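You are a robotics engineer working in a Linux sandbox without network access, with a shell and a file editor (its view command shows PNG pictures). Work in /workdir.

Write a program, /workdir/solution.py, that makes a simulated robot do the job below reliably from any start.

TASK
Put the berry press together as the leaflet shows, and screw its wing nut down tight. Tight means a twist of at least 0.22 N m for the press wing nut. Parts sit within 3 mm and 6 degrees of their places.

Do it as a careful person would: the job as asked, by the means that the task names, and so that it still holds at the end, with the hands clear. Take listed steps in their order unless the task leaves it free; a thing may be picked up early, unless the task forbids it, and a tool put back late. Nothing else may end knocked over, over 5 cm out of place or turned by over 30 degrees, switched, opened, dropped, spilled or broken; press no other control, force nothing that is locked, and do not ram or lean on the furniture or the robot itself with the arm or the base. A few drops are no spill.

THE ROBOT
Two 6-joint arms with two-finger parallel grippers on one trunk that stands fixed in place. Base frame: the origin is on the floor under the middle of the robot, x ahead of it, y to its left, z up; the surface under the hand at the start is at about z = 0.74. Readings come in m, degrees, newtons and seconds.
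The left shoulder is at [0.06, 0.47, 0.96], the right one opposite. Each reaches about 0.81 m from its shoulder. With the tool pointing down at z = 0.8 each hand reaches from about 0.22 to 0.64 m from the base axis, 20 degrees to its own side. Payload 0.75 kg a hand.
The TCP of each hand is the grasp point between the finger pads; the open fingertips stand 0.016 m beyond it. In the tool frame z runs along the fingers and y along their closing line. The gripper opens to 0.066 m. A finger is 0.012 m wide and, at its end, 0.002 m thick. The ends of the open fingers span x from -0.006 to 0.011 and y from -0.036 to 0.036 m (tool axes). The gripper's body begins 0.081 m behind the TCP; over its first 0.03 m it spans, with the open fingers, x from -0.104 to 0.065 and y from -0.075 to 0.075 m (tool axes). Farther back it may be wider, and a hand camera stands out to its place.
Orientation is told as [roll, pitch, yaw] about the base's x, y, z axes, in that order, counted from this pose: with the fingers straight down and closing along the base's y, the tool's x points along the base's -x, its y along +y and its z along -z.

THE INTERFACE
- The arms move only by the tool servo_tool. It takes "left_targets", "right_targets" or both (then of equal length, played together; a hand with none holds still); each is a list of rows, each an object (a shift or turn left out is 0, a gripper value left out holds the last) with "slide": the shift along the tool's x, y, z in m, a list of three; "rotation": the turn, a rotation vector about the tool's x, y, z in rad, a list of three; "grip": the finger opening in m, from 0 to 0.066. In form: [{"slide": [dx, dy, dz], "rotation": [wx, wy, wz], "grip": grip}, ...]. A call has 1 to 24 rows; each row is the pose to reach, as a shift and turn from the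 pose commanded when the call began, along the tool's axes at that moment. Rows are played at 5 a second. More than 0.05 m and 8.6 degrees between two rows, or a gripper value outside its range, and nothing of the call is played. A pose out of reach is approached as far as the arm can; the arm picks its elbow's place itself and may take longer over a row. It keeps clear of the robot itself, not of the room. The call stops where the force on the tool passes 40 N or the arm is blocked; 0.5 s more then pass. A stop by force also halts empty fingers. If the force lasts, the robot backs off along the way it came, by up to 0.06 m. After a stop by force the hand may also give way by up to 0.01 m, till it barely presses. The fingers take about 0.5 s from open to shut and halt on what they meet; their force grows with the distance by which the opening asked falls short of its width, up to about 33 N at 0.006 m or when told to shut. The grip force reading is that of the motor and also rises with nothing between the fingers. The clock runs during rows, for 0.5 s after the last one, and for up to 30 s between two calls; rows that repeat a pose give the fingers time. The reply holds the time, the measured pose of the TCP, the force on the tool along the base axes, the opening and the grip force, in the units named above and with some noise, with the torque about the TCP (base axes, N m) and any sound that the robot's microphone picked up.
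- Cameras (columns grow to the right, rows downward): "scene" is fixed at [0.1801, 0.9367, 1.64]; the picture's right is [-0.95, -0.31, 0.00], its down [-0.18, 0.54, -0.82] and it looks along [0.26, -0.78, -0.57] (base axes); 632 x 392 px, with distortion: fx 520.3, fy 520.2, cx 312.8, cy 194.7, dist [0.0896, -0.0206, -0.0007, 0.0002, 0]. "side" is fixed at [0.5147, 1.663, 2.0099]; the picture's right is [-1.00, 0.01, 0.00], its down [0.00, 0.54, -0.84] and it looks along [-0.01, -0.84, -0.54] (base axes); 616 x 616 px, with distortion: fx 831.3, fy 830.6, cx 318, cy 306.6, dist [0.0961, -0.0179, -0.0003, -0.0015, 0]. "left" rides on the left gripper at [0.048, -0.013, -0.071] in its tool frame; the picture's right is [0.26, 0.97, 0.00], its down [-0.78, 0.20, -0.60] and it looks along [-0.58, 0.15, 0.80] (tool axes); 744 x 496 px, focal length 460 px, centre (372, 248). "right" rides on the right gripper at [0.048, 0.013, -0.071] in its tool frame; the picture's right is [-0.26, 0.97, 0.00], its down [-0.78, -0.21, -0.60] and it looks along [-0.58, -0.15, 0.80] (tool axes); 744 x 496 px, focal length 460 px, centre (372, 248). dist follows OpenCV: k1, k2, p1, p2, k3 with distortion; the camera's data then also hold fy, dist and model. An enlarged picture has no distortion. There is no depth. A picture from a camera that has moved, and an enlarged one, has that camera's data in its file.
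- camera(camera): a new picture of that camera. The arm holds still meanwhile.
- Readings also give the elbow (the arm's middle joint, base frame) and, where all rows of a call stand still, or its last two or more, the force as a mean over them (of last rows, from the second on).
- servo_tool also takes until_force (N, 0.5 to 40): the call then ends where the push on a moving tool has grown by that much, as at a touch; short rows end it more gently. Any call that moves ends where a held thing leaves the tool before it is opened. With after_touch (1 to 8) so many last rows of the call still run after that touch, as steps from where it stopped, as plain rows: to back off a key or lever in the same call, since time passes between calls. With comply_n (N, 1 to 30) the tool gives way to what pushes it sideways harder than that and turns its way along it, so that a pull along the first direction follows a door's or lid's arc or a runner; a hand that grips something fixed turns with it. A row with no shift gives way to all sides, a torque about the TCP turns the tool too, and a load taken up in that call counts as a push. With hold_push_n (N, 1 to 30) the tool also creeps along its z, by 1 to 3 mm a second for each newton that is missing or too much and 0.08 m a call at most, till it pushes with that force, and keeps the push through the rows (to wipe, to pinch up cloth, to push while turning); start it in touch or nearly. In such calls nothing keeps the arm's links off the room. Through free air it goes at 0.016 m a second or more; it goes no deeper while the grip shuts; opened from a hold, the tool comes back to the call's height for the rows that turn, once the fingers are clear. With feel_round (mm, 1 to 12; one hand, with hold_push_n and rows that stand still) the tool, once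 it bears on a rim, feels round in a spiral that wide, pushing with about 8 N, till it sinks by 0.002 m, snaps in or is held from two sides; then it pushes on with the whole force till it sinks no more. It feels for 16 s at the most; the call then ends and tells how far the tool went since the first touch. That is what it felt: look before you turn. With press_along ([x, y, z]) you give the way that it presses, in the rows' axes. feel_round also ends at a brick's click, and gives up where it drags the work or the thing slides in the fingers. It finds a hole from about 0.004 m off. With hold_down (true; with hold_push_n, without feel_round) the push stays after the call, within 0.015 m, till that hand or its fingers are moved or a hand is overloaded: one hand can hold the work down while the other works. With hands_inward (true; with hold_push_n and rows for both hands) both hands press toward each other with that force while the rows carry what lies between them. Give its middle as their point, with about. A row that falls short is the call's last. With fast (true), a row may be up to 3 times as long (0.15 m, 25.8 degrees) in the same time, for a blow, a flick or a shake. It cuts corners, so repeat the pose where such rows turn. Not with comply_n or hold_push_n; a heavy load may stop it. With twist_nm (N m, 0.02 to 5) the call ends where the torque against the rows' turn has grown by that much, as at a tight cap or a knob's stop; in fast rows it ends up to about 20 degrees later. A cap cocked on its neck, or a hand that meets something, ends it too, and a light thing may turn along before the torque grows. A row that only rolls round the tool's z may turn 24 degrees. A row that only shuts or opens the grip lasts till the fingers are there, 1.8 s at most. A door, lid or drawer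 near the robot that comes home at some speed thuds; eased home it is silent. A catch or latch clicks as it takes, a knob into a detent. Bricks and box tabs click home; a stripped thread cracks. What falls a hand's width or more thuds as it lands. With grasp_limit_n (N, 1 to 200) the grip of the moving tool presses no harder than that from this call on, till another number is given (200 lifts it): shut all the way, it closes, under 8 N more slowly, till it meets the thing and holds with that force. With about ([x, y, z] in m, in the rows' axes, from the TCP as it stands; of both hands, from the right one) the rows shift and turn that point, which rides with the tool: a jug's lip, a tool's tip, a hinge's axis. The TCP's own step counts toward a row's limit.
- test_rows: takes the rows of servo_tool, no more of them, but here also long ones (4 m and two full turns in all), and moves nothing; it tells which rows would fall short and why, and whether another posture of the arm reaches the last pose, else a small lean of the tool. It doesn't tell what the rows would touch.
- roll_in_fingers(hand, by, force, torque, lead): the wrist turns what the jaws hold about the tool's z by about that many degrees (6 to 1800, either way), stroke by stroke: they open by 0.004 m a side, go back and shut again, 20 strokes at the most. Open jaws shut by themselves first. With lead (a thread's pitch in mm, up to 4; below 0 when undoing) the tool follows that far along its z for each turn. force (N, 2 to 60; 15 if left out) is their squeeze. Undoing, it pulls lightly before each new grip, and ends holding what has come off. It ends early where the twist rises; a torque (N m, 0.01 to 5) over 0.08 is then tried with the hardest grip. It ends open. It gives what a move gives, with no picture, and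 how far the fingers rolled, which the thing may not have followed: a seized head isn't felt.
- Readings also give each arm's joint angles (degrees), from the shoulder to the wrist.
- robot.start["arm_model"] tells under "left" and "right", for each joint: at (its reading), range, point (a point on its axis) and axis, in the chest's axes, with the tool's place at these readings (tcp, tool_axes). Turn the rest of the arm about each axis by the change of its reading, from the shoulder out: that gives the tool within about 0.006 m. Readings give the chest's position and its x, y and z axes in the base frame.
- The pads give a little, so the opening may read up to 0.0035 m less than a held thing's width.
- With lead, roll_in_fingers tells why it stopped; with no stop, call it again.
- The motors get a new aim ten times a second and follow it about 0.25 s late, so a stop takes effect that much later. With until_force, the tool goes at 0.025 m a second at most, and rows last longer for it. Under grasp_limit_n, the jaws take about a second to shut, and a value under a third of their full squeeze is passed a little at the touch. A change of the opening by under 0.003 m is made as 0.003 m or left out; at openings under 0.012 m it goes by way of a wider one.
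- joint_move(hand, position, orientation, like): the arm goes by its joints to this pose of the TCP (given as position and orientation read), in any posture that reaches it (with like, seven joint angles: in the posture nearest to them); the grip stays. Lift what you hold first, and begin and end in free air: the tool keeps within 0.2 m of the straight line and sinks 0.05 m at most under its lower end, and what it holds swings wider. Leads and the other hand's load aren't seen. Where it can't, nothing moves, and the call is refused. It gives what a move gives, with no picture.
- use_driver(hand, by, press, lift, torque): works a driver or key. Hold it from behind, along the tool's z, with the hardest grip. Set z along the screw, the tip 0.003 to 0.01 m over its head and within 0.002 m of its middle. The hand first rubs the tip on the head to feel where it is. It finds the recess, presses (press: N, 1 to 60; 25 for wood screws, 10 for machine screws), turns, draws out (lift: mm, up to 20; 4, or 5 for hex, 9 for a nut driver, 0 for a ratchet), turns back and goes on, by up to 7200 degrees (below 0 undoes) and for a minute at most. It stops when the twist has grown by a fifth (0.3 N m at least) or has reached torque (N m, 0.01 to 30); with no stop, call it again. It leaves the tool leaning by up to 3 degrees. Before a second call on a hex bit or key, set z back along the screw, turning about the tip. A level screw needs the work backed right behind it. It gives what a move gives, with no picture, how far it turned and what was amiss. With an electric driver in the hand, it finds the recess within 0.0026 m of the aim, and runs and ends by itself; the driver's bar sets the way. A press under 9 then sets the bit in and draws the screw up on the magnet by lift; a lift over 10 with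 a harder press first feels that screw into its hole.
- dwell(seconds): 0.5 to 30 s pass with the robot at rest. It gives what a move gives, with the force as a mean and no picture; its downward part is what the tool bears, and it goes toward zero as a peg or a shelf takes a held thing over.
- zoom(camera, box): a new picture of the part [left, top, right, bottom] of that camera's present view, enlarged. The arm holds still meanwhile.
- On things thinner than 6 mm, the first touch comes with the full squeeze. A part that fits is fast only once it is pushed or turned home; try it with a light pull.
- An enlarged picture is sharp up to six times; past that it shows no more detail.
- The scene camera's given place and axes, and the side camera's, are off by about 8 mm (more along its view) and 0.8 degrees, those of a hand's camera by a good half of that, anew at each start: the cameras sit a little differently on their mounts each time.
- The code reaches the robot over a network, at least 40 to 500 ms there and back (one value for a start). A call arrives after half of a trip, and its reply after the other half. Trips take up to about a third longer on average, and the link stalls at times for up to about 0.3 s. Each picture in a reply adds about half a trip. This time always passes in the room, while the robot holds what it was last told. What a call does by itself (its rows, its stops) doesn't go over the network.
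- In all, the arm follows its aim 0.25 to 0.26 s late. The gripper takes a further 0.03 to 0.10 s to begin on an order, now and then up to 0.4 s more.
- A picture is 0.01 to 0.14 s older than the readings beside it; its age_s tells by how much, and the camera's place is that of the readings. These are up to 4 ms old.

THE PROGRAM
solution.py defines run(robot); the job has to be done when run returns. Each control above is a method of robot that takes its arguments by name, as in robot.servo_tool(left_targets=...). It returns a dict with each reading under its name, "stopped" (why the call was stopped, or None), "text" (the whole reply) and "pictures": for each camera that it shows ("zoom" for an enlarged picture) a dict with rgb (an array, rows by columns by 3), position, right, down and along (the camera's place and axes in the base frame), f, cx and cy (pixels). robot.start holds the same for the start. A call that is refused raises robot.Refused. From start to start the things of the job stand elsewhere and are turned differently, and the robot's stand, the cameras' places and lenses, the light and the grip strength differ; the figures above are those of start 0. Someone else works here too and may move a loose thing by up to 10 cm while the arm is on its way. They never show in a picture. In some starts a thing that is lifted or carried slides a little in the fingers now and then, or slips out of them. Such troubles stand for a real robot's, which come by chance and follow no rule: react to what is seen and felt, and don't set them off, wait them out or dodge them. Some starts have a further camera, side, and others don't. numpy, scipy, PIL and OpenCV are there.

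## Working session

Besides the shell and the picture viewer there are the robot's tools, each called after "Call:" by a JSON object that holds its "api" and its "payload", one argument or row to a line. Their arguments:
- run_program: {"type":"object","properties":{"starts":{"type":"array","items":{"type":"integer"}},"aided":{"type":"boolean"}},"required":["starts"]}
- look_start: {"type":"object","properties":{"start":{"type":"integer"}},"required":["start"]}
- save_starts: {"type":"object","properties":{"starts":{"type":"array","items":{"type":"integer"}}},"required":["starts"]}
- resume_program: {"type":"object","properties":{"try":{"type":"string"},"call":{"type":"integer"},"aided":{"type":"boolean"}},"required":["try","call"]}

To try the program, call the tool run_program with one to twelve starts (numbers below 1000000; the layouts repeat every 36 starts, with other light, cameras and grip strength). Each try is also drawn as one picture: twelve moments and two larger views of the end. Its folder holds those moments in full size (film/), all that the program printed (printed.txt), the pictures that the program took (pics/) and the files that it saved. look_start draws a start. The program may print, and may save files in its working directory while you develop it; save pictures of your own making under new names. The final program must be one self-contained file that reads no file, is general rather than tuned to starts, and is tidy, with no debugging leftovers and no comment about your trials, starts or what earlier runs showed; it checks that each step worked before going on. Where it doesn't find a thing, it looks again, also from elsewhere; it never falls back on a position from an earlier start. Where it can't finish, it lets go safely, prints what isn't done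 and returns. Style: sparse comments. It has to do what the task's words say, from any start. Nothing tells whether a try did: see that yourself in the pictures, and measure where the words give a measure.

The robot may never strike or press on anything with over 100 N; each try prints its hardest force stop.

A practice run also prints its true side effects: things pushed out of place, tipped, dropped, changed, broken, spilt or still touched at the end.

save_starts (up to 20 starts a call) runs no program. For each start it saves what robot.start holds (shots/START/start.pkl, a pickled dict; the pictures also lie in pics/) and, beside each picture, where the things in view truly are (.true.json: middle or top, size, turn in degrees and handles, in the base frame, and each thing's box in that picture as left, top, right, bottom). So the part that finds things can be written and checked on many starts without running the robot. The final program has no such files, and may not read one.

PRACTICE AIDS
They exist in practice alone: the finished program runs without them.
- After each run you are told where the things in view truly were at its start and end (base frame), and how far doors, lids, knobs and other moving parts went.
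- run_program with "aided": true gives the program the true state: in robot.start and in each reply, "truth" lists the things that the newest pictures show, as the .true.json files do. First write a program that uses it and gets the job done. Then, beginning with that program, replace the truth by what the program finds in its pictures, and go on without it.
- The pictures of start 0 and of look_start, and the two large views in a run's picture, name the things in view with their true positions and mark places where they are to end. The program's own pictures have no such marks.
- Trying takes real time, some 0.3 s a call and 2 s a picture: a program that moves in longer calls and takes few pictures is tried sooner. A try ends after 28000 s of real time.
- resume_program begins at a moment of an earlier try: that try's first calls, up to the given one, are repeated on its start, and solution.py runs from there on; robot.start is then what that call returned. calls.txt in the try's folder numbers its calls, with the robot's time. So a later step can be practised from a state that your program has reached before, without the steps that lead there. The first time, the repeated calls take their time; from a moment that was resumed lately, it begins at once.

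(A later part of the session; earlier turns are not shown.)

```bash
cd /workdir; cat src/c_shapes.py src/d_arm.py
```

```text
# ---------------------------------------------------------------- the things (sizes in mm)

TABLE = 0.74
SOCKET_RADIUS, FLOOR, SOCKET_TOP, ROD_TOP = 56 * MM, 40 * MM, 54.2 * MM, 205 * MM
PLATE_SEAT, BLOCK_SEAT, COLLAR_SEAT, NUT_SEAT = np.array([60, 145, 177, 188]) * MM
STAVE = np.array([30, 10, 110]) * MM
RACK_FLOOR, RACK_TOP = 8 * MM, 20 * MM
RACK_SLOTS = [(i * 48 * MM, j * 64 * MM) for j in (1, 0, -1) for i in (-1, 0, 1)]
LUG_RADIUS, LUG_TOP, HOOP_LEDGE = 59.8 * MM, 36.5 * MM, 15.8 * MM
FINGERTIP = np.array([3.3, 0, 18]) * MM


def mm(*values):
    return np.array(values, float) * MM


def base_shape():
    s = Shape(2.5 * MM)
    s.box(pose(mm(0, 0, 5.4)), mm(199.8, 210.1, 10.8), 1.5 * MM, bottom=0.3)
    for x in (-87.1, 87.1):
        for y in (-92, 92):
            s.circle(4 * MM, 13.6 * MM, mm(x, y))
    for r, z, w in ((84.7, 53.1, 1), (80.7, 53.1, 1), (84.7, 41.2, 1), (80.7, 40, 0.3), (3.9, 205, 1)):
        s.circle(r * MM, z * MM, weight=w)
    s.tube(*mm(80.7, 84.7, 41.2, 53.1))
    s.tube(*mm(0, 82.7, 37, 40))
    s.tube(*mm(0, 5.85, 40, 203))
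    s.barrel(5.85 * MM, mm(0, 0, 40), mm(0, 0, 203))
    s.block(pose(mm(-96, 0, 43.5)), mm(24, 9, 9))
    for k in range(9):
        T = upright((0, 0, 0), np.pi + k * 40 * DEG)
        for r, half, z, w in ((45.9, 16.7, 54.2, 1), (66.1, 18.3, 54.2, 1), (45.9, 16.7, 40, 0.4),
                              (50.5, 15.5, 52.6, 0.7), (61.4, 15.5, 52.6, 0.7)):
            s.line(apply(T, mm(r, -half, z)), apply(T, mm(r, half, z)), weight=w)
        for y in (-1, 1):
            s.line(apply(T, mm(50.5, y * 15.5, 52.6)), apply(T, mm(61.4, y * 15.5, 52.6)), weight=0.7)
            s.line(apply(T, mm(52.5, y * 18.3, 54.2)), apply(T, mm(66.1, y * 18.3, 54.2)), weight=0.7)
            s.block(T @ pose(mm(56, y * 16.9, 46.3)), mm(11, 2.8, 12.6))
        s.block(T @ pose(mm(48.2, 0, 46.3)), mm(4.6, 33.4, 12.6))
        s.block(T @ pose(mm(63.7, 0, 46.3)), mm(4.7, 36.6, 12.6))
    return s


def rack_shape(full=False):
    s = Shape(2.5 * MM)
    s.box(pose(mm(0, 0, 3.9)), mm(132.1, 190.3, 7.7), 1.5 * MM, bottom=0.4)
    for x, y in RACK_SLOTS:
        s.box(pose([x, y, 14 * MM]), mm(21.8, 36.7, 12), bottom=0.3, weight=0.7)
        if full:
            s.box(pose([x, y, RACK_FLOOR + STAVE[2] / 2]), STAVE[[1, 0, 2]], bottom=0)
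    return s


def stave_shape():
    s = Shape(1.5 * MM)
    s.box(pose([0, 0, STAVE[2] / 2]), mm(30.1, 9.9, 110), 0.8 * MM)
    return s


def turned_shape(steps, bevel=0.0):
    s, low = Shape(1.5 * MM), 0.0
    if bevel:
        s.circle((steps[0][0] - bevel) * MM, 0, weight=0.6)
        s.tube(*mm(6.6, steps[0][0] - bevel, 0, bevel))
        low = bevel * MM
    for r, z in np.array(steps) * MM:
        s.circle(r, z)
        s.circle(r, low, weight=0.4)
        s.barrel(r, [0, 0, low], [0, 0, z])
        s.tube(6.6 * MM, r, low, z)
        low = z
    s.circle(6.6 * MM, low)
    return s


def ring_shape(r, height, bevel):
    s = Shape(1.5 * MM)
    for radius, inset, w in ((r - bevel, 0, 1), (r, bevel, 0.6 * bevel), (8.65, 0, 0.6), (6.6, 2, 1)):
        for z in (inset, height - inset) if w else ():
            s.circle(radius * MM, z * MM, weight=w)
    s.barrel(r * MM, mm(0, 0, bevel), mm(0, 0, height - bevel))
    for inner, outer, inset in ((8.65, r - bevel, 0), (8.65, r, bevel), (6.6, r, 2)):
        s.tube(*mm(inner, outer, inset, height - inset))
    return s


def hoop_shape():
    s = Shape(2 * MM)
    for r, z, w in ((68.3, 0, 1), (68.3, 18.8, 1), (51.8, 18.8, 1), (51.8, 15.8, 0.6), (65.2, 0, 0.4)):
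        s.circle(r * MM, z * MM, weight=w)
    s.barrel(68.3 * MM, mm(0, 0, 0), mm(0, 0, 18.8))
    s.tube(*mm(65.2, 68.3, 0, 18.8))
    s.tube(*mm(51.8, 68.3, 15.8, 18.8))
    for x in (-LUG_RADIUS, LUG_RADIUS):
        s.box(pose([x, 0, 27.6 * MM]), mm(5.9, 23.9, 17.6), 1.5 * MM, bottom=0, weight=1.5)
    return s


def nut_shape():
    s = Shape(1 * MM)
    for r, z in ((13.7, 0), (11.95, 18), (6.2, 18)):
        s.circle(r * MM, z * MM)
    for side in (1, -1):
        s.line(mm(0, 0, 0), mm(0, 0, 18), rounding=side * np.linspace(13.6, 12.05, 16) * MM, n=16)
    for k in range(3):
        s.tube(*mm(6.2, 13.1 - 0.58 * k, 6 * k, 6 * k + 6))
    wing = ((12.6, 4.95), (29.6, 14.3), (33.5, 25.8), (28.2, 34.9), (17.95, 32.55), (10.4, 18))
    for side in (1, -1):
        for y in (-2.65, 2.65):
            for (x0, z0), (x1, z1) in zip(wing, wing[1:]):
                s.line(mm(side * x0, y, z0), mm(side * x1, y, z1), weight=0.7)
        for corners in ((0, 1, 5, 4), (1, 2, 4, 3)):
            s.wedge([mm(side * wing[i][0], y, wing[i][1]) for y in (-2.45, 2.45) for i in corners])
    return s


def finger_shape(side):
    """One finger, in the tool's axes, with the jaws shut."""
    def at(x, z, outer=0):
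        f = (18.05 - z) / 53.05
        return mm(x, side * (0.37 + 4.36 * f + outer * (1.6 + 18 * f)), z)

    s = Shape(1 * MM)
    s.line(at(8.41, 18.05), at(-1.72, 18.05))
    s.line(at(8.41, 18.05, 1), at(19.19, -35, 1))
    s.line(at(-1.72, 18.05), at(-19.12, -35))
    for a, b in (((8.41, 18.05), (19.19, -35)), ((2.41, -0.34), (9.66, -35)), ((2.41, -0.34), (-9.13, -35))):
        s.line(at(*a), at(*b), weight=0.5)
    s.wedge([at(x, z, o) for o in (0, 1)
              for x, z in ((8.41, 18.05), (-1.72, 18.05), (19.8, -38), (-20.1, -38))])
    for (w0, z0), (w1, z1) in (((20.5, -37), (29.5, -45)), ((29.5, -45), (30.5, -58)), ((30, -58), (18, -80))):
        s.wedge([mm(x, side * y, z) for y in (4.8, 28) for x, z in ((w0, z0), (-w0, z0), (w1, z1), (-w1, z1))])
    return s


def palm_shape():
    s = Shape()
    for side in (-1, 1):
        s.wedge([mm(x * half, side * y, z) for y, half in ((0, 35), (76, 22)) for x in (-1, 1) for z in (-80, -104)])
    s.block(pose(mm(0, 0, -165)), mm(72, 72, 130))
    s.block(pose(mm(-55, 0, -125)), mm(44, 36, 36))
    s.wedge([mm(x, y, z) for y in (-24, 24) for x, z in ((-105, -80), (-66, -99), (-124, -117), (-85, -137))])
    return s


def link_shape(length):
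    s = Shape(halo=12 * MM)
    s.block(pose([0, 0, length / 2]), [0.09, 0.08, length + 0.06])
    return s


# ---------------------------------------------------------------- arm geometry

DOWN = np.diag([-1.0, 1.0, -1.0])


def leaning(towards, tilt):
    """The tool's axes when it points down, leaning by tilt towards a compass angle."""
    return rot(EZ * towards) @ rot(-EY * tilt) @ DOWN


def about(axis, angles):
    """Rotation matrices about the y (1) or z (2) axis."""
    i, j = (2, 0) if axis == 1 else (0, 1)
    R = np.zeros(np.shape(angles) + (3, 3))
    R[..., axis, axis] = 1
    R[..., i, i] = R[..., j, j] = np.cos(angles)
    R[..., j, i] = np.sin(angles)
    R[..., i, j] = -R[..., j, i]
    return R


def between(A, B, n):
    """n poses on the straight way from A (left out) to B."""
    d = gap(A, B)
    return np.array([A @ step(d * (i + 1) / n) for i in range(n)])


def read_pose(reply, hand):
    R = Rotation.from_euler('xyz', reply[hand + '_orientation'], degrees=True).as_matrix()
    return pose(reply[hand + '_position'], R @ DOWN)


class Chain:
    """One arm's kinematics. Joints: swing, shoulder, elbow, forearm roll, wrist, tool roll."""

    def __init__(self, model, chest):
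        self.use = [i for i, axis in enumerate(model['axis']) if np.any(axis)]
        self.shoulder, elbow, wrist = (np.array(model['point'])[self.use] + chest)[[1, 2, 4]]
        tool = pose(model['tcp'] + chest, np.array(model['tool_axes']).T)
        ends = [self.shoulder, elbow, wrist, tool[:3, 3]]
        self.upper, self.fore, self.hand = np.linalg.norm(np.diff(ends, axis=0), axis=1)
        q = self.inverse(tool)
        self.signs = np.sign((self.axes(q)[1] * np.array(model['axis'])[self.use]).sum(1))
        self.zero = q - self.signs * np.radians(model['at'])[self.use]
        self.limits = np.sort(self.zero + self.signs * np.radians(model['range'])[self.use].T, axis=0)
        self.limits[0, 2] = 14 * DEG  # short of the stretched elbow
        self.limits[0, 4] = 10 * DEG  # short of the straight wrist

    def links(self, q):
        """The poses of upper arm, forearm and tool."""
        swing = about(2, q[..., 0])
        R = [swing @ about(1, q[..., 1]), swing @ about(1, q[..., 1] + q[..., 2])]
        R.append(R[1] @ about(2, q[..., 3]) @ about(1, q[..., 4]) @ about(2, q[..., 5]))
        elbow = self.shoulder + self.upper * R[0][..., 2]
        tcp = elbow + self.fore * R[1][..., 2] + self.hand * R[2][..., 2]
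        T = np.zeros((3,) + q.shape[:-1] + (4, 4))
        T[..., 3, 3] = 1
        for i, p in enumerate((self.shoulder, elbow, tcp)):
            T[i, ..., :3, :3], T[i, ..., :3, 3] = R[i], p
        return T

    def forward(self, q):
        return self.links(q)[2]

    def axes(self, q):
        upper, fore, tool = self.links(q)
        wrist = tool[:3, 3] - self.hand * tool[:3, 2]
        points = [self.shoulder, self.shoulder, fore[:3, 3], wrist, wrist, wrist]
        pitch = fore[:3, :3] @ about(2, q[3])[:, 1]
        return np.array(points), np.array([EZ, upper[:3, 1], upper[:3, 1], fore[:3, 2], pitch, tool[:3, 2]])

    def jacobian(self, q):
        """The TCP's shift and turn per joint, in the base's axes."""
        points, axes = self.axes(q)
        return np.r_[np.cross(axes, self.forward(q)[:3, 3] - points).T, axes.T]

    def inverse(self, T):
        """The joints for a pose; beyond reach, the elbow's angle comes out below zero."""
        w = T[..., :3, 3] - self.hand * T[..., :3, 2] - self.shoulder
        cosine = ((w * w).sum(-1) - self.upper ** 2 - self.fore ** 2) / (2 * self.upper * self.fore)
        bend = np.arccos(np.clip(cosine, -1, 1))
        swing = np.arctan2(w[..., 1], w[..., 0])
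        lift = (np.arctan2(np.hypot(w[..., 0], w[..., 1]), w[..., 2])
                - np.arctan2(self.fore * np.sin(bend), self.upper + self.fore * np.cos(bend)))
        W = np.swapaxes(about(2, swing) @ about(1, lift + bend), -1, -2) @ T[..., :3, :3]
        return np.stack([swing, lift, np.where(cosine > 1, 1 - cosine, bend),
                         np.arctan2(W[..., 1, 2], W[..., 0, 2]), np.arccos(np.clip(W[..., 2, 2], -1, 1)),
                         np.arctan2(W[..., 2, 1], -W[..., 2, 0])], -1)

    def room(self, q):
        """How far the joints are from their nearest limit."""
        return np.minimum(q - self.limits[0], self.limits[1] - q).min(-1)


class ArmError:
    """A Kalman filter for how far the tool truly lies from where the motors read it.

    State: joint offsets, their slopes, a tool offset, a shift, and a local remainder.
    """

    LOCAL = np.r_[np.full(3, 0.7 * MM), np.full(3, 0.15 * DEG)]

    def __init__(self, chain):
        self.chain, self.x = chain, np.zeros(27)
        self.middle = np.array([0, 45, 60, 0, 50, 0]) * DEG
        self.P = np.diag(np.r_[np.array([1, 1.2, 1.2, 1.5, 2.5, 2]) * DEG, np.full(6, 0.006),
                               np.full(3, 2 * MM), np.full(3, 0.5 * DEG), np.full(3, 14 * MM),
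                               self.LOCAL] ** 2)
        self.last = None

    def joints(self, q):
        return q + self.x[:6] + self.x[6:12] * (q - self.middle)

    def tool_offset(self):
        return step(self.x[12:18] + self.x[21:])

    def true(self, q):
        T = self.chain.forward(self.joints(q)) @ self.tool_offset()
        T[..., :3, 3] += self.x[18:21]
        return T

    def solve(self, T):
        """The joint readings at which the tool truly stands at T."""
        T = np.array(T)
        T[..., :3, 3] -= self.x[18:21]
        q = self.chain.inverse(T @ inv(self.tool_offset()))
        return (q - self.x[:6] + self.x[6:12] * self.middle) / (1 + self.x[6:12])

    def gain(self, q):
        Rt = self.true(q)[:3, :3].T
        J = np.kron(np.eye(2), Rt) @ self.chain.jacobian(self.joints(q))
        return np.c_[J, J * (q - self.middle), np.eye(6), np.r_[Rt, np.zeros((3, 3))], np.eye(6)]

    def travel(self, q):
        if self.last is not None:
            keep = np.exp(-np.linalg.norm((q - self.last) * [1, 1, 1, 0.5, 0.5, 0.5]) / 0.8)
            scale = np.r_[np.ones(21), np.full(6, keep)]
            self.x, self.P = self.x * scale, self.P * np.outer(scale, scale)
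            self.P[21:, 21:] += np.diag(self.LOCAL ** 2) * (1 - keep ** 2)
        self.last = q

    def covariance(self, q):
        H = self.gain(q)
        return H @ self.P @ H.T + spread(0.25, 0.06)

    def learn(self, q, T, cov):
        """Takes in a fitted tool pose, whose fit began from covariance(q)."""
        S = self.covariance(q)
        K = self.P @ self.gain(q).T @ np.linalg.inv(S)
        self.x = self.x + K @ gap(self.true(q), T)
        self.P = self.P - K @ (S - cov) @ K.T


class Friction:
    """Learns how each joint trails its aim: a sag and a dead band, both growing with its load.

    State: four terms for each joint, then the weight in the hand.
    """

    STIFFNESS = np.array([90, 380, 370, 60, 60, 17])

    def __init__(self, chain):
        self.chain = chain
        self.x = np.array([0, 0, 0.28, 0, 0, 2.2, 0.35, 0.7, 0, 1.7, 0.3, 0.4,
                           0, 0, 0.18, 0, 0, 0, 0.22, 0, 0, 0, 0.28, 0, 0]) * DEG
        self.P = np.diag(np.r_[np.tile(np.array([0.1, 0.4, 0.1, 0.25]) * DEG, 6), 0] ** 2)

    def load(self, weight):
        self.P[24] = self.P[:, 24] = 0
        self.x[24], self.P[24, 24] = weight, (0.5 * weight) ** 2

    def yielding(self, q):
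        """How far each joint gives under a newton of weight."""
        return -self.chain.jacobian(q)[2] / self.STIFFNESS

    def levers(self, q):
        upper, fore, hand = np.sin(q[1]), np.sin(q[1] + q[2]), np.sin(q[1] + q[2] + q[4] * np.cos(q[3]))
        return np.array([0, 0.3 * upper + 0.25 * fore + 0.07 * hand, 0.3 * fore + 0.1 * hand,
                         0.3 * np.sin(q[3]) * np.sin(q[4]) * fore, 0.3 * hand, 0])

    def band(self, q):
        """Each joint rests within half of aim + sag."""
        x, lever = self.x[:24].reshape(6, 4).T, self.levers(q)
        sag = x[0] + x[1] * lever + (self.x[24] * self.yielding(q) if self.x[24] else 0)
        return sag, np.maximum(x[2] + x[3] * np.abs(lever), 0.05 * DEG)

    def rest(self, q, aim):
        sag, half = self.band(q)
        return np.clip(q, aim + sag - half, aim + sag + half)

    def learn(self, q, way, lag, travelled, turning):
        drift = np.r_[np.tile(np.array([0.05, 0.05, 0.04, 0.03]) * DEG, 6), 0] ** 2
        self.P += np.diag(drift) * min(travelled + 0.03, 1)
        used, lever = np.flatnonzero(way), self.levers(q)
        if len(used):
            terms = np.c_[np.ones(6), lever, -way, -way * np.abs(lever)]
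            H = np.c_[(np.eye(6)[:, :, None] * terms).reshape(6, 24), self.yielding(q)][used]
            back = np.linalg.inv(self.chain.jacobian(q))[used]
            noise = back @ spread(0.4, 0.13 if turning else 0.035) @ back.T + np.eye(len(used)) * (0.04 * DEG) ** 2
            K = self.P @ H.T @ np.linalg.inv(H @ self.P @ H.T + noise)
            self.x += K @ np.clip(lag[used] - H @ self.x, -0.7 * DEG, 0.7 * DEG)
            self.P -= K @ H @ self.P

    def slide(self, q, aim, lever, shift):
        """The aim's turn-free shift that moves a point, lever from the TCP, by shift."""
        sag, half = self.band(q)
        J = self.chain.jacobian(q)
        point, joints = J[:3] + np.cross(J[3:].T, lever).T, np.linalg.inv(self.chain.jacobian(aim))[:, :3]
        ways = np.array(list(np.ndindex((3,) * 6))) - 1
        moving = point * np.abs(ways)[:, None]
        A, b = moving @ joints, shift - np.einsum('nij,nj->ni', moving, aim + sag - ways * half - q)
        At = np.swapaxes(A, 1, 2)
        slides = np.linalg.solve(At @ A + 1e-3 * np.eye(3), At @ b[..., None])[..., 0]
        moves = self.rest(q, aim + slides @ joints.T) - q
        cost = (((moves @ point.T - shift) * [1, 1, 0.5]) ** 2).sum(1) + 4e-4 * (slides ** 2).sum(1)
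        return slides[np.argmin(cost + 3e-4 * ((moves @ J[3:].T) ** 2).sum(1))]
```

```bash
cd /workdir; cat src/e_hand.py src/f_space.py
```

```text
# ---------------------------------------------------------------- a hand

OPEN = 0.066
FINGERS = {side: finger_shape(side) for side in (1, -1)}
PALM = palm_shape()


class Trouble(Exception):
    """A step did not work."""


class Stopped(Trouble):
    """The robot broke off a move."""


class Lost(Trouble):
    """A thing is not where it was last seen."""


class Missing(Trouble):
    """A thing is nowhere to be seen."""


class OutOfReach(Trouble):
    """No hand can get hold of a thing."""


class Hand:
    def __init__(self, robot, name, listeners):
        self.robot, self.name, self.listeners = robot, name, listeners
        start = robot.start
        self.chain = Chain(start['arm_model'][name], np.array(start['chest position']))
        self.error, self.friction = ArmError(self.chain), Friction(self.chain)
        self.tool = Frame(np.eye(4))
        first = View(start['pictures'][name])
        self.given_mount, self.lens_data = inv(read_pose(start, name)) @ first.given, (first.f, first.size, first.centre)
        self.camera = Frame(self.given_mount, self.tool)
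        self.fingers = [Body(FINGERS[side], Frame(np.eye(4), self.tool)) for side in (1, -1)]
        self.lens = Body(Shape(), self.tool)
        self.lens.shape.block(self.given_mount @ pose(mm(0, 0, -9)), mm(19, 19, 19))
        self.links = [Body(link_shape(length), Frame(np.eye(4))) for length in (self.chain.upper, self.chain.fore)]
        self.bodies = self.fingers + self.links + [Body(PALM, self.tool), self.lens]
        self.finger_skin = [np.r_[FINGERS[side].skin(0.012), FINGERS[side].edges[::3, :3]] for side in (1, -1)]
        self.palm_skin = np.r_[PALM.skin(0.016), self.lens.shape.skin(0.01)]
        upper, fore = (body.shape.skin(0.05) for body in self.links)
        self.link_skin = [upper[upper[:, 2] > 0.15], fore]
        self.held, self.hold, self.aim = None, None, None
        listeners.append(self)
        self.hear(start)

    def hear(self, reply):
        self.angles = reply[self.name + '_joint angles']
        self.width = reply[self.name + '_gripper_width']
        self.squeeze = reply[self.name + '_finger_force']
        self.force = np.array(reply[self.name + '_force'])
        self.torque = np.array(reply[self.name + '_ft_torque'])
        for finger, side in zip(self.fingers, (1, -1)):
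            finger.frame.T = pose(EY * side * self.width / 2)
        self.read(read_pose(reply, self.name))

    def read(self, T):
        self.q = self.chain.inverse(T)
        self.error.travel(self.q)
        self.refresh()

    def refresh(self):
        self.tool.T = self.error.true(self.q)
        for link, T in zip(self.links, self.chain.links(self.q)):
            link.frame.T = T

    def bearing(self, point):
        return np.arctan2(*(point - self.chain.shoulder)[1::-1])

    def bodies_at(self, T):
        """Stand-ins for the hand's bodies with the tool at T."""
        links = zip(self.links, self.chain.links(self.error.solve(T)))
        return ([Body(link.shape, Frame(F)) for link, F in links]
                + [Body(b.shape, Frame(T @ inv(self.tool.T) @ b.frame.world)) for b in self.bodies if b not in self.links])

    def call(self, control, **arguments):
        try:
            reply = getattr(self.robot, control)(**arguments)
        except self.robot.Refused as refusal:
            raise Trouble('the %s arm refused a move: %s' % (self.name, refusal))
        for hand in self.listeners:
            hand.hear(reply)
        return reply

    def picture(self):
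        picture = self.robot.camera(camera=self.name)['pictures'][self.name]
        view = View(picture, self.camera)
        self.read(view.given @ inv(self.given_mount))
        return view

    def anchor(self):
        """A joint move on the spot, after which it is sure what the arm is aimed at."""
        q = self.q - self.friction.band(self.q)[0]
        T = self.chain.forward(q)
        like = np.array(self.angles, float)
        like[self.chain.use] = np.degrees((q - self.chain.zero) * self.chain.signs)
        angles = Rotation.from_matrix(T[:3, :3] @ DOWN).as_euler('xyz', degrees=True)
        reply = self.call('joint_move', hand=self.name, position=T[:3, 3].tolist(),
                          orientation=angles.tolist(), like=like.tolist())
        if reply['stopped']:
            raise Stopped('the %s arm was stopped: %s' % (self.name, reply['stopped']))
        self.aim = T

    def play(self, aims, grip=None, **options):
        """Plays aim poses as rows; rows that turn are played less exactly than those that only shift."""
        rows, last = [], self.aim
        for T in aims:
            d = gap(last, T)
            n = int(max(np.linalg.norm(d[:3]) / 0.045, np.linalg.norm(d[3:]) / (8 * DEG))) + 1
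            rows.extend(between(last, T, n))
            last = T
        for i in range(0, len(rows), 24):
            moves = np.round([gap(self.aim, T) for T in rows[i:i + 24]], 8)
            targets = [dict(slide=d[:3].tolist(), rotation=d[3:].tolist()) for d in moves]
            if grip is not None:
                targets[0]['grip'] = float(np.clip(grip, 0, OPEN))
            stopped = self.call('servo_tool', **{self.name + '_targets': targets}, **options)['stopped']
            if stopped:
                self.aim = self.chain.forward(self.q - self.friction.band(self.q)[0])
                raise Stopped('the %s arm was stopped: %s' % (self.name, stopped))
            self.aim = self.aim @ step(moves[-1])

    def follow(self, path, free=True, relax=True, **options):
        """Follows joint readings, aiming ahead of each joint by its friction."""
        start, last, aims = self.q, self.q, []
        for q in path:
            sag, half = self.friction.band(q)
            way = np.clip((q - last) * len(path) / (0.3 * DEG), -1, 1)
            if not aims:
                aims.append(last - sag + 0.7 * way * half)
            aims.append(q - sag + way * half)
            last = q
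        self.play(self.chain.forward(np.array(aims + aims[-1:] + [last - sag] * relax)), **options)
        if free:
            way = np.fix(way) * (way * (self.q - start) > 0.3 * DEG)
            self.friction.learn(self.q, way, self.q - aims[-1], np.linalg.norm(self.q - start), True)

    def glide(self, T, pace=0.006, **options):
        """Moves the tool straight to T, by pace metres a row."""
        d = gap(self.tool.T, T)
        n = int(max(np.linalg.norm(d[:3]), 0.15 * np.linalg.norm(d[3:])) / pace) + 1
        path = self.error.solve(between(self.tool.T, T, n))
        if self.chain.room(path).min() < min(-3 * DEG, self.chain.room(self.q) - DEG):
            raise Trouble('out of the %s arm\'s reach' % self.name)
        self.follow(path, **options)

    def slide(self, target, point=(0, 0, 0), pace=0.004, free=True):
        """Brings a point of the tool straight to target with no turn of the aim."""
        start, origin = self.q, apply(self.tool.T, point)
        n = int(np.linalg.norm(target - origin) / pace) + 1
        q, aims = start, [self.aim]
        for i in range(n):
            T, aim = self.error.true(q), self.chain.inverse(aims[-1])
            wanted = origin + (target - origin) * (i + 1) / n - apply(T, point)
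            aims.append(shifted(aims[-1], self.friction.slide(q, aim, T[:3, :3] @ point, wanted)))
            before, q = q, self.friction.rest(q, self.chain.inverse(aims[-1]))
        self.play(aims[1:] + aims[-1:])
        if free:
            moved = (self.q - start) * (np.abs(self.q - start) > 0.15 * DEG) * (n == 1)
            way = np.sign(np.where(np.abs(q - before) > 0.01 * DEG, q - before, moved))
            self.friction.learn(self.q, way, self.q - self.chain.inverse(self.aim), np.linalg.norm(self.q - start), False)

    def settle(self, target, point=(0, 0, 0), within=0.6 * MM, height=1.5 * MM, tries=6):
        for _ in range(tries):
            miss = target - apply(self.tool.T, point)
            if np.hypot(*miss[:2]) < within and abs(miss[2]) < height:
                return
            self.slide(target - EZ * miss[2] * (abs(miss[2]) < 0.6 * height), point)

    def lower(self, target, point, pace, slack=0.0, push=12 * MM):
        """Lowers a point of the tool along the plumb line to target; tells how far above it that ended."""
        extra, bias = 0.0, np.zeros(3)
        while True:
            miss = target - apply(self.tool.T, point)
            height, aside = -miss[2], miss * [1, 1, 0]
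            if height < 0.8 * MM or extra > (push if height > 2.5 * MM else 3 * MM):
                return height
            spared = aside * min(1, slack / (np.linalg.norm(aside) + 1e-9))
            bias = np.clip(0.8 * bias + 0.5 * (aside - spared), -2.5 * MM, 2.5 * MM)
            down = min(pace, height + 0.5 * MM)
            self.slide(target + bias - 0.5 * spared + EZ * (height - down - extra), point, free=False)
            gone = height - (apply(self.tool.T, point) - target)[2]
            extra = max(extra + np.clip(down - gone, -6 * MM, 2.5 * MM) * (not 0.6 * down < gone < down), 0)

    def lift(self, height):
        """Rises straight up, out of whatever guides the held thing."""
        point = self.held.frame.T[:3, 3] if self.held else np.zeros(3)
        start = apply(self.tool.T, point)
        self.relax()
        for z in np.linspace(0, height, int(height / 0.012) + 2)[1:]:
            self.slide(start + EZ * z, point, free=False)

    def relax(self):
        """Aims at where the arm stands, so that it neither presses nor creeps."""
        self.play([self.chain.forward(self.q - self.friction.band(self.q)[0])])

    def holding(self):
        return self.held is not None and self.width > max(self.hold.width - 5 * MM, 1.5 * MM)

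    def grip(self, width, rows=4):
        self.play([self.aim] * rows, width)
        return self.width


# ---------------------------------------------------------------- free space and paths

class Space:
    """Distances between one moving hand and everything else."""

    FAR = 0.04

    def __init__(self, hand, obstacles, table, width=None, load=None):
        self.hand, self.table = hand, table
        self.obstacles = [(body.shape, inv(body.frame.world)) for body in obstacles]
        width = hand.width if width is None else width
        fingers = [skin + EY * side * width / 2 for skin, side in zip(hand.finger_skin, (1, -1))]
        self.points = np.concatenate(fingers + [hand.palm_skin] + ([] if load is None else [load]))

    def measure(self, T, points):
        X = points @ np.swapaxes(T[:, :3, :3], 1, 2) + T[:, None, :3, 3]
        low, high = X.min(1), X.max(1)
        least = np.minimum(low[:, 2] - self.table, self.FAR)
        middle, radius = (low + high) / 2, np.linalg.norm(high - low, axis=1) / 2
        for shape, back in self.obstacles:
            c = apply(back, middle)
            off = np.linalg.norm(c - np.clip(c, shape.low, shape.high), axis=1)
            rows = np.flatnonzero(off < radius + self.FAR)
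            if len(rows):
                P = apply(back, X[rows])
                i, j = np.nonzero(((P > shape.low - self.FAR) & (P < shape.high + self.FAR)).all(2))
                if len(i):
                    np.minimum.at(least, rows[i], shape.distance(P[i, j]))
        return least

    def clearance(self, Q):
        Q = np.atleast_2d(Q)
        least = self.measure(self.hand.error.true(Q), self.points)
        for T, skin in zip(self.hand.chain.links(Q), self.hand.link_skin):
            least = np.minimum(least, self.measure(T, skin))
        return least

    def rate(self, poses):
        """The least joint room and clearance over tool poses that follow one another."""
        Q = self.hand.error.solve(poses)
        room = self.hand.chain.room(Q).min()
        if room < 0 or (len(Q) > 1 and np.abs(np.diff(Q, axis=0)).max() > 2):
            return min(room, -1e-3), -1.0
        return room, self.clearance(Q).min()

    def length(self, a, b):
        d = np.abs(b - a)
        return np.linalg.norm(d * [0.6, 0.6, 0.45, 0.13, 0.25, 0.12], axis=-1)

    def passable(self, a, b, need):
        n = int(self.length(a, b) / 0.014) + 2
        Q = a + np.linspace(0, 1, n)[:, None] * (b - a)
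        return all((self.clearance(part) > need(part)).all() for part in (Q[2::4], Q) if len(part))

    def route(self, goal):
        """Joint waypoints to goal by a lazily checked road map, or None."""
        start, error, rng = self.hand.q, self.hand.error, np.random.default_rng(0)
        ends = np.array([start, goal])
        tight = self.clearance(ends) - 1.5 * MM

        def need(Q):
            return np.minimum(margin, np.min([c + 0.12 * self.length(e, Q) for c, e in zip(tight, ends)], 0))

        for count, margin in ((50, 0.018), (120, 0.011), (250, 0.005)):
            if self.passable(start, goal, need):
                return [goal]
            poses = [shifted(T, EZ * up - T[:3, 2] * back) for T in error.true(ends)
                     for up, back in ((0, 0.04), (0.04, 0), (0.03, 0.03), (0.02, 0.08))]
            for _ in range(count):
                share = rng.choice([0, 0, 1, 1, rng.random()])
                T = error.true(start + share * (goal - start))
                inward = unit((self.hand.chain.shoulder - T[:3, 3]) * [1, 1, 0])
                d = EZ * rng.uniform(0, 0.2) + inward * rng.uniform(0, 0.15) * rng.integers(2)
                poses.append(shifted(T, d + rng.normal(0, 0.0003 * count, 3) * rng.integers(2)))
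            nodes = error.solve(poses)
            nodes = nodes[self.hand.chain.room(nodes) > 2 * DEG]
            nodes = np.r_[ends, nodes[self.clearance(nodes) > need(nodes)]] if len(nodes) else ends
            cost = self.length(nodes[:, None], nodes[None]) + 0.04
            cost[0, 1] = cost[1, 0] = np.inf
            checked = set()
            for _ in range(4 * count):
                total, before = dijkstra(cost, indices=1, return_predecessors=True)
                if np.isinf(total[0]):
                    break
                way = [0]
                while way[-1] != 1:
                    way.append(before[way[-1]])
                for i, j in zip(way, way[1:]):
                    if (i, j) not in checked and not self.passable(nodes[i], nodes[j], need):
                        cost[i, j] = cost[j, i] = np.inf
                        break
                    checked.add((i, j))
                else:
                    return list(nodes[way[1:]])
        return None

    def travel(self, route, opening=None, pace=0.03):
        hand = self.hand
        for q in route:
            n = int(1.3 * self.length(hand.q, q) / pace) + 2
            t = np.linspace(0, 1, n + 1)[1:, None]
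            eased = 0.4 * t + 0.6 * t * t * (3 - 2 * t)
            hand.follow(hand.q + eased * (q - hand.q), grip=opening)
```

```bash
cd /workdir; cat src/g_cell.py
```

```text
# ---------------------------------------------------------------- the work cell and what is seen in it

def resting(T, mm, deg):
    """The covariance of a thing at T that may have been shifted or turned on its support."""
    A = np.kron(np.eye(2), T[:3, :3].T)
    height, lean = (0.3, 0.15) if tilt_of(T) < 3 * DEG else (0.8, 1.0)
    return A @ spread([mm, mm, height], [lean, lean, deg]) @ A.T


def pivoted(point, R, mm, deg):
    """The covariance of a pose that may have shifted along the axes R, and turned about them at a point."""
    A = np.block([[R, np.cross(point, R.T).T], [np.zeros((3, 3)), R]])
    return A @ spread(mm, deg) @ A.T


class Thing(Body):
    """A part, with the covariance of its pose; its frame's origin is the middle of its foot.

    symmetry: the turn after which it looks the same (0: round); tumbles: tilts and rolls in which it may come to lie.
    """

    def __init__(self, name, shape, symmetry=0.0, tumbles=((15, 0),), reversible=False, flat=False):
        super().__init__(shape, Frame(np.eye(4)))
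        self.name, self.symmetry, self.tumbles, self.reversible, self.flat = name, symmetry, tumbles, reversible, flat
        self.grasps, self.rescues, self.weight = [], [], 0.3
        self.middle, self.skin = (shape.low + shape.high) / 2, shape.skin(0.009)
        self.cov, self.home, self.placed = None, None, False

    @property
    def centre(self):
        return apply(self.frame.world, self.middle)

    def put(self, T, cov, parent=None):
        self.frame.parent, self.cov = parent, cov
        self.frame.T = np.array(T) if parent is None else inv(parent.world) @ T

    def turns(self):
        return np.arange(0, 2 * np.pi - 0.01, self.symmetry or 10 * DEG)

    def likenesses(self):
        """The changes of pose that leave the thing as it is."""
        ends = [np.eye(4)] + [pose(2 * self.middle, rot(EX * np.pi))] * self.reversible
        return [end @ upright((0, 0, 0), turn) for end in ends for turn in self.turns()]

    def rests(self, tumbles=((0, 0),), pitch=15 * DEG):
        """Poses in which the thing lies on the plane z = 0, with its middle above the origin."""
        poses = []
        for tilt, roll in tumbles:
            period = (self.symmetry or pitch) if tilt == 0 else np.pi if tilt == 90 and self.reversible else 2 * np.pi
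            for yaw in np.arange(0, period - 0.01, pitch):
                R = rot(EZ * yaw) @ rot(EX * tilt * DEG) @ rot(EZ * roll * DEG)
                poses.append(pose(-R @ self.middle * [1, 1, 0] - EZ * (self.skin @ R[2]).min(), R))
        return poses


class Eye:
    """A camera that stands in the room."""

    def __init__(self, robot, name):
        self.robot, self.name = robot, name
        picture = robot.start['pictures'][name]
        self.whole, self.bulge = View(picture), picture.get('dist', [0])[0]
        self.frame, self.cov = self.whole.frame, spread([10, 10, 14], 0.8)

    def picture(self, centre, radius):
        """An enlarged view of a ball, or None if that is out of sight."""
        whole = self.whole
        uv, depth = whole.project(centre)
        if not whole.inside(uv, 0):
            return None
        off = uv - whole.centre
        uv = whole.centre + off * (1 + self.bulge * (off @ off) / whole.f ** 2)
        half = whole.size * np.clip(radius * whole.f / depth / whole.size.min(), 1 / 12, 0.5)
        uv = np.clip(uv, half, whole.size - half)
        reply = self.robot.zoom(camera=self.name, box=np.r_[uv - half, uv + half].tolist())
        return View(reply['pictures']['zoom'], self.frame)


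class Cell:
    def __init__(self, robot):
        self.hands = []
        self.left, self.right = Hand(robot, 'left', self.hands), Hand(robot, 'right', self.hands)
        self.eyes = [Eye(robot, name) for name in ('scene', 'side') if name in robot.start['pictures']]
        self.table = TABLE
        self.base, self.rack = Thing('base', base_shape(), 2 * np.pi), Thing('rack', rack_shape(True), np.pi)
        self.grid = Thing('drain grid', turned_shape([(43.6, 4), (14, 20)]))
        self.hoop = Thing('basket hoop', hoop_shape(), np.pi)
        self.plate = Thing('pressing plate', turned_shape([(46.8, 11.5), (14.8, 85)], 1.0), tumbles=((15, 0), (114, 0)))
        self.block = Thing('pressing block', ring_shape(24.95, 32, 1), tumbles=((15, 0), (90, 0)), reversible=True)
        self.collar = Thing('thrust collar', ring_shape(19, 11, 0), reversible=True)
        self.nut = Thing('wing nut', nut_shape(), np.pi, ((15, 0), (116, 0), (97, 17), (97, -17)))
        self.parts = [self.grid, self.hoop, self.plate, self.block, self.collar, self.nut]
        self.staves = []
        self.marks = [self.base, self.rack]
        self.things = self.marks + self.parts
        self.trunk = Body(Shape(), Frame(np.eye(4)))
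        self.trunk.shape.block(pose([-0.1, 0, 0.5]), [0.62, 1.4, 0.87])

    def other(self, hand):
        return self.right if hand is self.left else self.left

    def known(self):
        return [thing for thing in self.things if thing.cov is not None]

    def space(self, hand, ignore=(), width=None, load=None, others=None):
        obstacles = [t for t in self.known() if t is not hand.held and t not in ignore]
        if load is None and hand.held:
            load = apply(hand.held.frame.T, hand.held.skin)
        others = self.other(hand).bodies if others is None else others
        return Space(hand, obstacles + others + [self.trunk], self.table, width, load)

    def make_room(self, hand, poses):
        """Takes the other hand aside if it stands near any of the poses."""
        other, load = self.other(hand), apply(hand.held.frame.T, hand.held.skin) if hand.held else None
        if Space(hand, other.bodies, -np.inf, OPEN, load).clearance(hand.error.solve(np.array(poses))).min() < 0.02:
            others = hand.bodies + [body for T in poses for body in hand.bodies_at(T)]
            aside = self.viewpoints(other, poses[-1][:3, 3], (0.21, 0.27), (15, 30), others=others)
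            self.go(other, aside[0] if aside else self.rest_pose(other))

    def go(self, hand, T, opening=None, polite=False):
        space = self.space(hand, width=opening and max(opening, hand.width))
        route = space.route(hand.error.solve(T))
        if route:
            return space.travel(route, opening)
        if polite:
            raise Trouble('no free way for the %s arm' % hand.name)
        self.go(self.other(hand), self.rest_pose(self.other(hand)), polite=True)
        self.go(hand, T, opening, polite=True)

    def rest_pose(self, hand):
        """A drawn-in pose that hides the least of the table from the room's cameras."""
        area = np.array([[x, y, self.table + 0.05] for x in np.linspace(0.4, 0.75, 8) for y in np.linspace(-0.5, 0.3, 17)])
        side, options = np.sign(hand.chain.shoulder[1]), []
        for swing in side * np.radians([-15, 0, 15, 35] if side > 0 else [-15, 0, 12]):
            T = pose(hand.chain.shoulder + 0.2 * heading(swing) + 0.09 * EZ, leaning(swing, 5 * DEG))
            parts = zip([link.shape for link in hand.links] + [PALM], hand.chain.links(hand.chain.inverse(T)))
            hidden = sum(shape.hides(apply(inv(F), eye.frame.T[:3, 3]), apply(inv(F), area), 0.01).sum()
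                         for shape, F in parts for eye in self.eyes)
            options.append((hidden + side * swing, T))
        return min(options, key=lambda option: option[0])[1]

    def rest(self, hand):
        self.go(hand, self.rest_pose(hand))

    def zooms(self, centre, radius):
        return [view for view in (eye.picture(centre, radius) for eye in self.eyes) if view]

    def stage(self, views, subjects):
        """Tells each view what to fit and what only hides; gives the frames that may move."""
        marks = [t for t in self.marks if t.cov is not None and t not in subjects]
        scenery = self.known() + [body for hand in self.hands for body in hand.bodies]
        free = {thing.frame: thing.cov for thing in subjects}
        for view in views:
            unseen = [body for hand in self.hands if view.frame is hand.camera for body in hand.links + [hand.lens]]
            view.bodies = marks + list(subjects)
            view.screens = [body for body in scenery if body not in view.bodies + unseen]
        for hand in self.hands:
            if hand.held in subjects or any(view.frame is hand.camera for view in views):
                free[hand.tool] = hand.error.covariance(hand.q)
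        for eye in self.eyes:
            if any(view.frame is eye.frame for view in views):
                free[eye.frame] = eye.cov + spread(0.1, 0.005)
        return free

    def attempt(self, views, subjects, reach=None, seed=0, start=()):
        """Fits the views and moves nothing; the fit keeps the poses that it found."""
        fit = Fit(views, self.stage(views, subjects))
        for frame in start:
            frame.T = start[frame]
        fit.run(reach, seed)
        for frame, T in zip(fit.frames, fit.prior):
            fit.result[frame], frame.T = frame.T, T
        return fit

    def adopt(self, fit, subjects):
        for frame, T in fit.result.items():
            frame.T = T
        places = [thing.frame.world for thing in subjects]
        for hand in self.hands:
            if hand.tool in fit.frames:
                hand.error.learn(hand.q, hand.tool.T, fit.covariance(hand.tool))
                hand.refresh()
        for eye in self.eyes:
            if eye.frame in fit.frames:
                eye.cov = fit.covariance(eye.frame)
        for thing, T in zip(subjects, places):
            thing.put(T, fit.covariance(thing.frame), thing.frame.parent)

    def see(self, views, subjects=(), least=0.45, reach=None):
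        """Fits the views and takes over the result, unless too few of the expected edges were there."""
        for seed in range(3):
            fit = self.attempt(views, subjects, reach, seed)
            if all(share > least and amount > 12 for share, amount in map(fit.share, subjects or [None])):
                self.adopt(fit, subjects)
                return True
        return False

    def scan(self, views, thing, cov):
        """Turns a thing about its axis to the angle at which it fits the views best."""
        T, fits = thing.frame.world, []
        for angle in np.arange(0, thing.symmetry, 5 * DEG):
            thing.put(T @ upright((0, 0, 0), wrap(angle, thing.symmetry)), cov)
            fits.append(self.attempt(views, [thing], reach=0))
        thing.put(max(fits, key=lambda fit: fit.evidence(thing)).result[thing.frame], cov)

    def viewpoints(self, hand, point, distances=(0.22, 0.28), slopes=(35, 50), near=None, others=None):
        """Reachable, free tool poses whose camera sees a point above its fingertips; the handiest first."""
        space, found = self.space(hand, width=OPEN, others=others), []
        near = hand.q if near is None else hand.error.solve(near)
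        towards = hand.bearing(point)
        sight = unit(mm(0, 0, 45) - hand.camera.T[:3, 3])
        rise = np.arctan2(-sight[0], sight[2])
        for bearing in towards + np.radians(range(-75, 76, 15)):
            for distance in distances:
                for slope in np.radians(slopes):
                    R = leaning(bearing, np.pi / 2 - slope - rise)
                    T = pose(point - R @ (hand.camera.T[:3, 3] + distance * sight), R)
                    room, clear = space.rate(T[None])
                    if room > 3 * DEG and clear > 0.025:
                        found.append((space.length(near, hand.error.solve(T)), T))
        return [T for _, T in sorted(found, key=lambda item: item[0])]

    def look_at(self, hand, point, distances, slopes):
        self.go(hand, (self.viewpoints(hand, point, distances, slopes) or [self.rest_pose(hand)])[0], OPEN)

    def calibrate(self, hand):
        """Finds where the camera truly sits on the hand, from the fingers in its picture."""
        for attempt in range(6):
            view = hand.picture()
            view.bodies = hand.fingers
            hand.camera.T = hand.given_mount.copy()
            if Fit([view], {hand.camera: spread([3, 3, 6], 0.35)}).run(80, attempt).share()[0] > 0.8:
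                return
            self.go(hand, shifted(self.rest_pose(hand), [0.05 + 0.03 * attempt, 0, -0.015 * attempt]))
        raise Trouble('the %s camera does not show its fingers' % hand.name)

    def search(self, thing, view, middle, radius, spacing):
        """Looks for a thing that stands on the table in one view, and takes over the best place that fits."""
        finder, reach = Finder(view, np.r_[middle[:2], self.table], spacing), 4 * spacing * view.f / view.project(middle)[1]
        was, best, thing.cov = (thing.frame.world, thing.cov), (0.66, None), None
        self.stage([view], [])
        for score, T in finder.best(thing.shape, thing.rests(), radius):
            if score < 0.24:
                break
            thing.put(T, resting(T, 5, 8))
            fit = self.attempt([view], [thing], reach)
            share, amount = fit.share(thing)
            view.bodies, view.screens = [thing], []
            share *= min(1, 1.4 * amount / view.edges(thing, whole=True)[4].sum())
            if share > best[0]:
                best = share, fit.result[thing.frame]
        if best[1] is not None:
            thing.put(best[1], resting(best[1], 5, 8))
            if self.see([view], [thing], reach=reach):
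                return True
        thing.put(*was)
        return False

    def prospects(self, places, radius):
        """Views of the places, one after another: from the room's cameras, then from the hands."""
        for eye in self.eyes:
            for place in places:
                view = eye.picture(place, radius)
                if view:
                    yield view, place
        for pick in (0, -1):
            for place in places:
                hand = self.left if place[1] > 0 else self.right
                poses = self.viewpoints(hand, place, (0.28, 0.34), (50, 62))
                if poses:
                    self.go(hand, poses[pick])
                    yield hand.picture(), place

    def locate(self, things, places, radius=0.15, spacing=2.5 * MM):
        """Finds things that stand on the table near any of the places."""
        missing = list(things)
        for view, place in self.prospects(places, radius):
            for thing in list(missing):
                if self.search(thing, view, place, 1.6 * radius, spacing):
                    missing.remove(thing)
            if not missing:
                return
        raise Trouble('cannot find the ' + ', the '.join(thing.name for thing in missing))

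    def still(self, view):
        """Pins a view down, with all that stands in its way now, so that the hands may move on."""
        self.see([view])
        view.frame = Frame(view.frame.world)
        view.bodies, view.screens = [], [Body(b.shape, Frame(b.frame.world)) for b in view.bodies + view.screens]
        return view

    def views_of(self, place):
        """Still views of a place from the room's cameras and from two or three poses of the hands."""
        views, taken = [self.still(view) for view in self.zooms(place, 0.16)], []
        near, far = sorted(self.hands, key=lambda hand: np.linalg.norm(hand.chain.shoulder - place))
        for hand in (near, near, far):
            poses = self.viewpoints(hand, place, (0.26, 0.32), (48, 62))
            if poses:
                taken.append(max(poses, key=lambda T: min([np.linalg.norm((T - U)[:3, 3]) for U in taken], default=0)))
                self.go(hand, taken[-1], OPEN)
                views.append(self.still(hand.picture()))
                self.rest(hand)
        return views

    def clashes(self, thing, T):
        """Whether a thing at T would reach into the table or into something that stands firm."""
        points = apply(T, thing.skin)
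        firm = [t for t in self.known() if t is not thing and (t.placed or t in self.marks)]
        depths = np.min([t.shape.distance(apply(inv(t.frame.world), points)) for t in firm], 0)
        return points[:, 2].min() < self.table - 4 * MM or (depths < 0).mean() > 0.25

    def track_down(self, thing, views, place, guesses=()):
        """Looks for a thing in any pose and at any height near a place, in still views from several sides."""
        finders = [Finder(view, place, 4 * MM, view.screens) for view in views]

        def candidates(rests):
            found = []
            for finder in finders:
                for _, T in finder.best(thing.shape, rests, 0.16, 30):
                    ray = finder.view.frame.T[:3, 3] - apply(T, thing.middle)
                    shifts = np.outer(np.arange(0, min(0.2, 0.5 * ray[2]), 3 * MM) / ray[2], ray)
                    scores = sum(other.scores(thing.shape, T, shifts) for other in finders)
                    found.append((scores.max(), shifted(T, shifts[scores.argmax()])))
            return [T for _, T in distinct(found, 6, 8 * MM)]

        def trial(T, seed):
            free = {view.frame: spread(0.3, 0.06) for view in views}
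            for mm, deg in ((4, [6, 6, 12]), (1.5, [2, 2, 5])):
                thing.put(T, None)
                fit = Fit(views, {thing.frame: pivoted(thing.middle, np.eye(3), mm, deg), **free}).run(seed=seed)
                T, novel = thing.frame.T, np.concatenate([f.unexplained[f.cells(thing)] for f in finders])
                for frame, prior in zip(fit.frames, fit.prior):
                    frame.T = prior
            seen = sum(share > 0.55 and amount > 20 for share, amount in fit.support.values())
            possible = seen > 1 and novel.mean() > 0.55 and not self.clashes(thing, T)
            return fit.evidence(thing) * possible, fit.share()[0], T, fit.covariance(thing.frame)

        for view in views:
            view.bodies = [thing]
        best = 0, 0
        for stage in (lambda: guesses, lambda: candidates(thing.rests()),
                      lambda: candidates(thing.rests(thing.tumbles, 7.5 * DEG))):
            best = max([best] + [trial(T, seed) for T in stage() for seed in range(2)], key=first)
            if best[1] > 0.75:
                break
        if best[1] > 0.64:
            thing.put(*best[2:])
        return best[1] > 0.64

    def survey(self):
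        for hand in self.hands:
            hand.anchor()
            self.rest(hand)
            self.calibrate(hand)
        area = [np.array([x, y, self.table]) for y in (0, -0.25, 0.25, -0.45, 0.45) for x in (0.5, 0.68)]
        self.locate([self.base], area, 0.2, 5 * MM)
        self.table = self.base.frame.T[2, 3]
        for eye in self.eyes:
            eye.cov = spread([10, 10, 14], 0.8)
            for radius in (0.25, 0.14):
                view = eye.picture(self.base.centre, radius)
                if view:
                    self.see([view])
        for hand in self.hands:
            self.train(hand)
        self.locate([self.rack], area[4:] + area[:4], 0.2, 5 * MM)
        self.look_at(self.left, self.rack.centre, (0.28, 0.34), (35, 50))
        self.rack.cov = resting(self.rack.frame.T, 2, 0.5)
        self.see([self.left.picture()] + self.zooms(self.rack.centre, 0.2), [self.rack])
        self.rest(self.left)
        self.unpack()
        self.locate(self.parts, area[2:4] + area[6:8] + area[:2] + area[4:6] + area[8:])

    def unpack(self):
        """Tells the staves apart from their rack."""
        self.rack.shape, shape = rack_shape(), stave_shape()
        tumbles = [(tilt, roll) for tilt in (90, 78, 65, 50, 35, 20) for roll in (0, 90)]
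        for x, y in RACK_SLOTS:
            self.staves.append(Thing('stave', shape, np.pi, tumbles, reversible=True, flat=True))
            self.staves[-1].put(self.rack.frame.T @ upright([x, y, RACK_FLOOR], np.pi / 2), spread(0.7, 0.5))
        self.things += self.staves

    def train(self, hand):
        """Learns the arm's errors from a few different views of the press's base."""
        point, seen = apply(self.base.frame.T, [0, 0, FLOOR]), []
        for _ in range(8):
            poses = self.viewpoints(hand, point, (0.26, 0.32), (38, 55))
            if seen:
                Q = hand.error.solve(np.array(poses))
                poses = [poses[np.argmax(np.linalg.norm(Q[:, None] - seen, axis=2).min(1))]]
            self.go(hand, poses[0])
            seen.append(hand.q)
            if self.see([hand.picture()], least=0.6) and len(seen) >= 3:
                return self.rest(hand)
        raise Trouble('the %s hand cannot make out the base' % hand.name)
```

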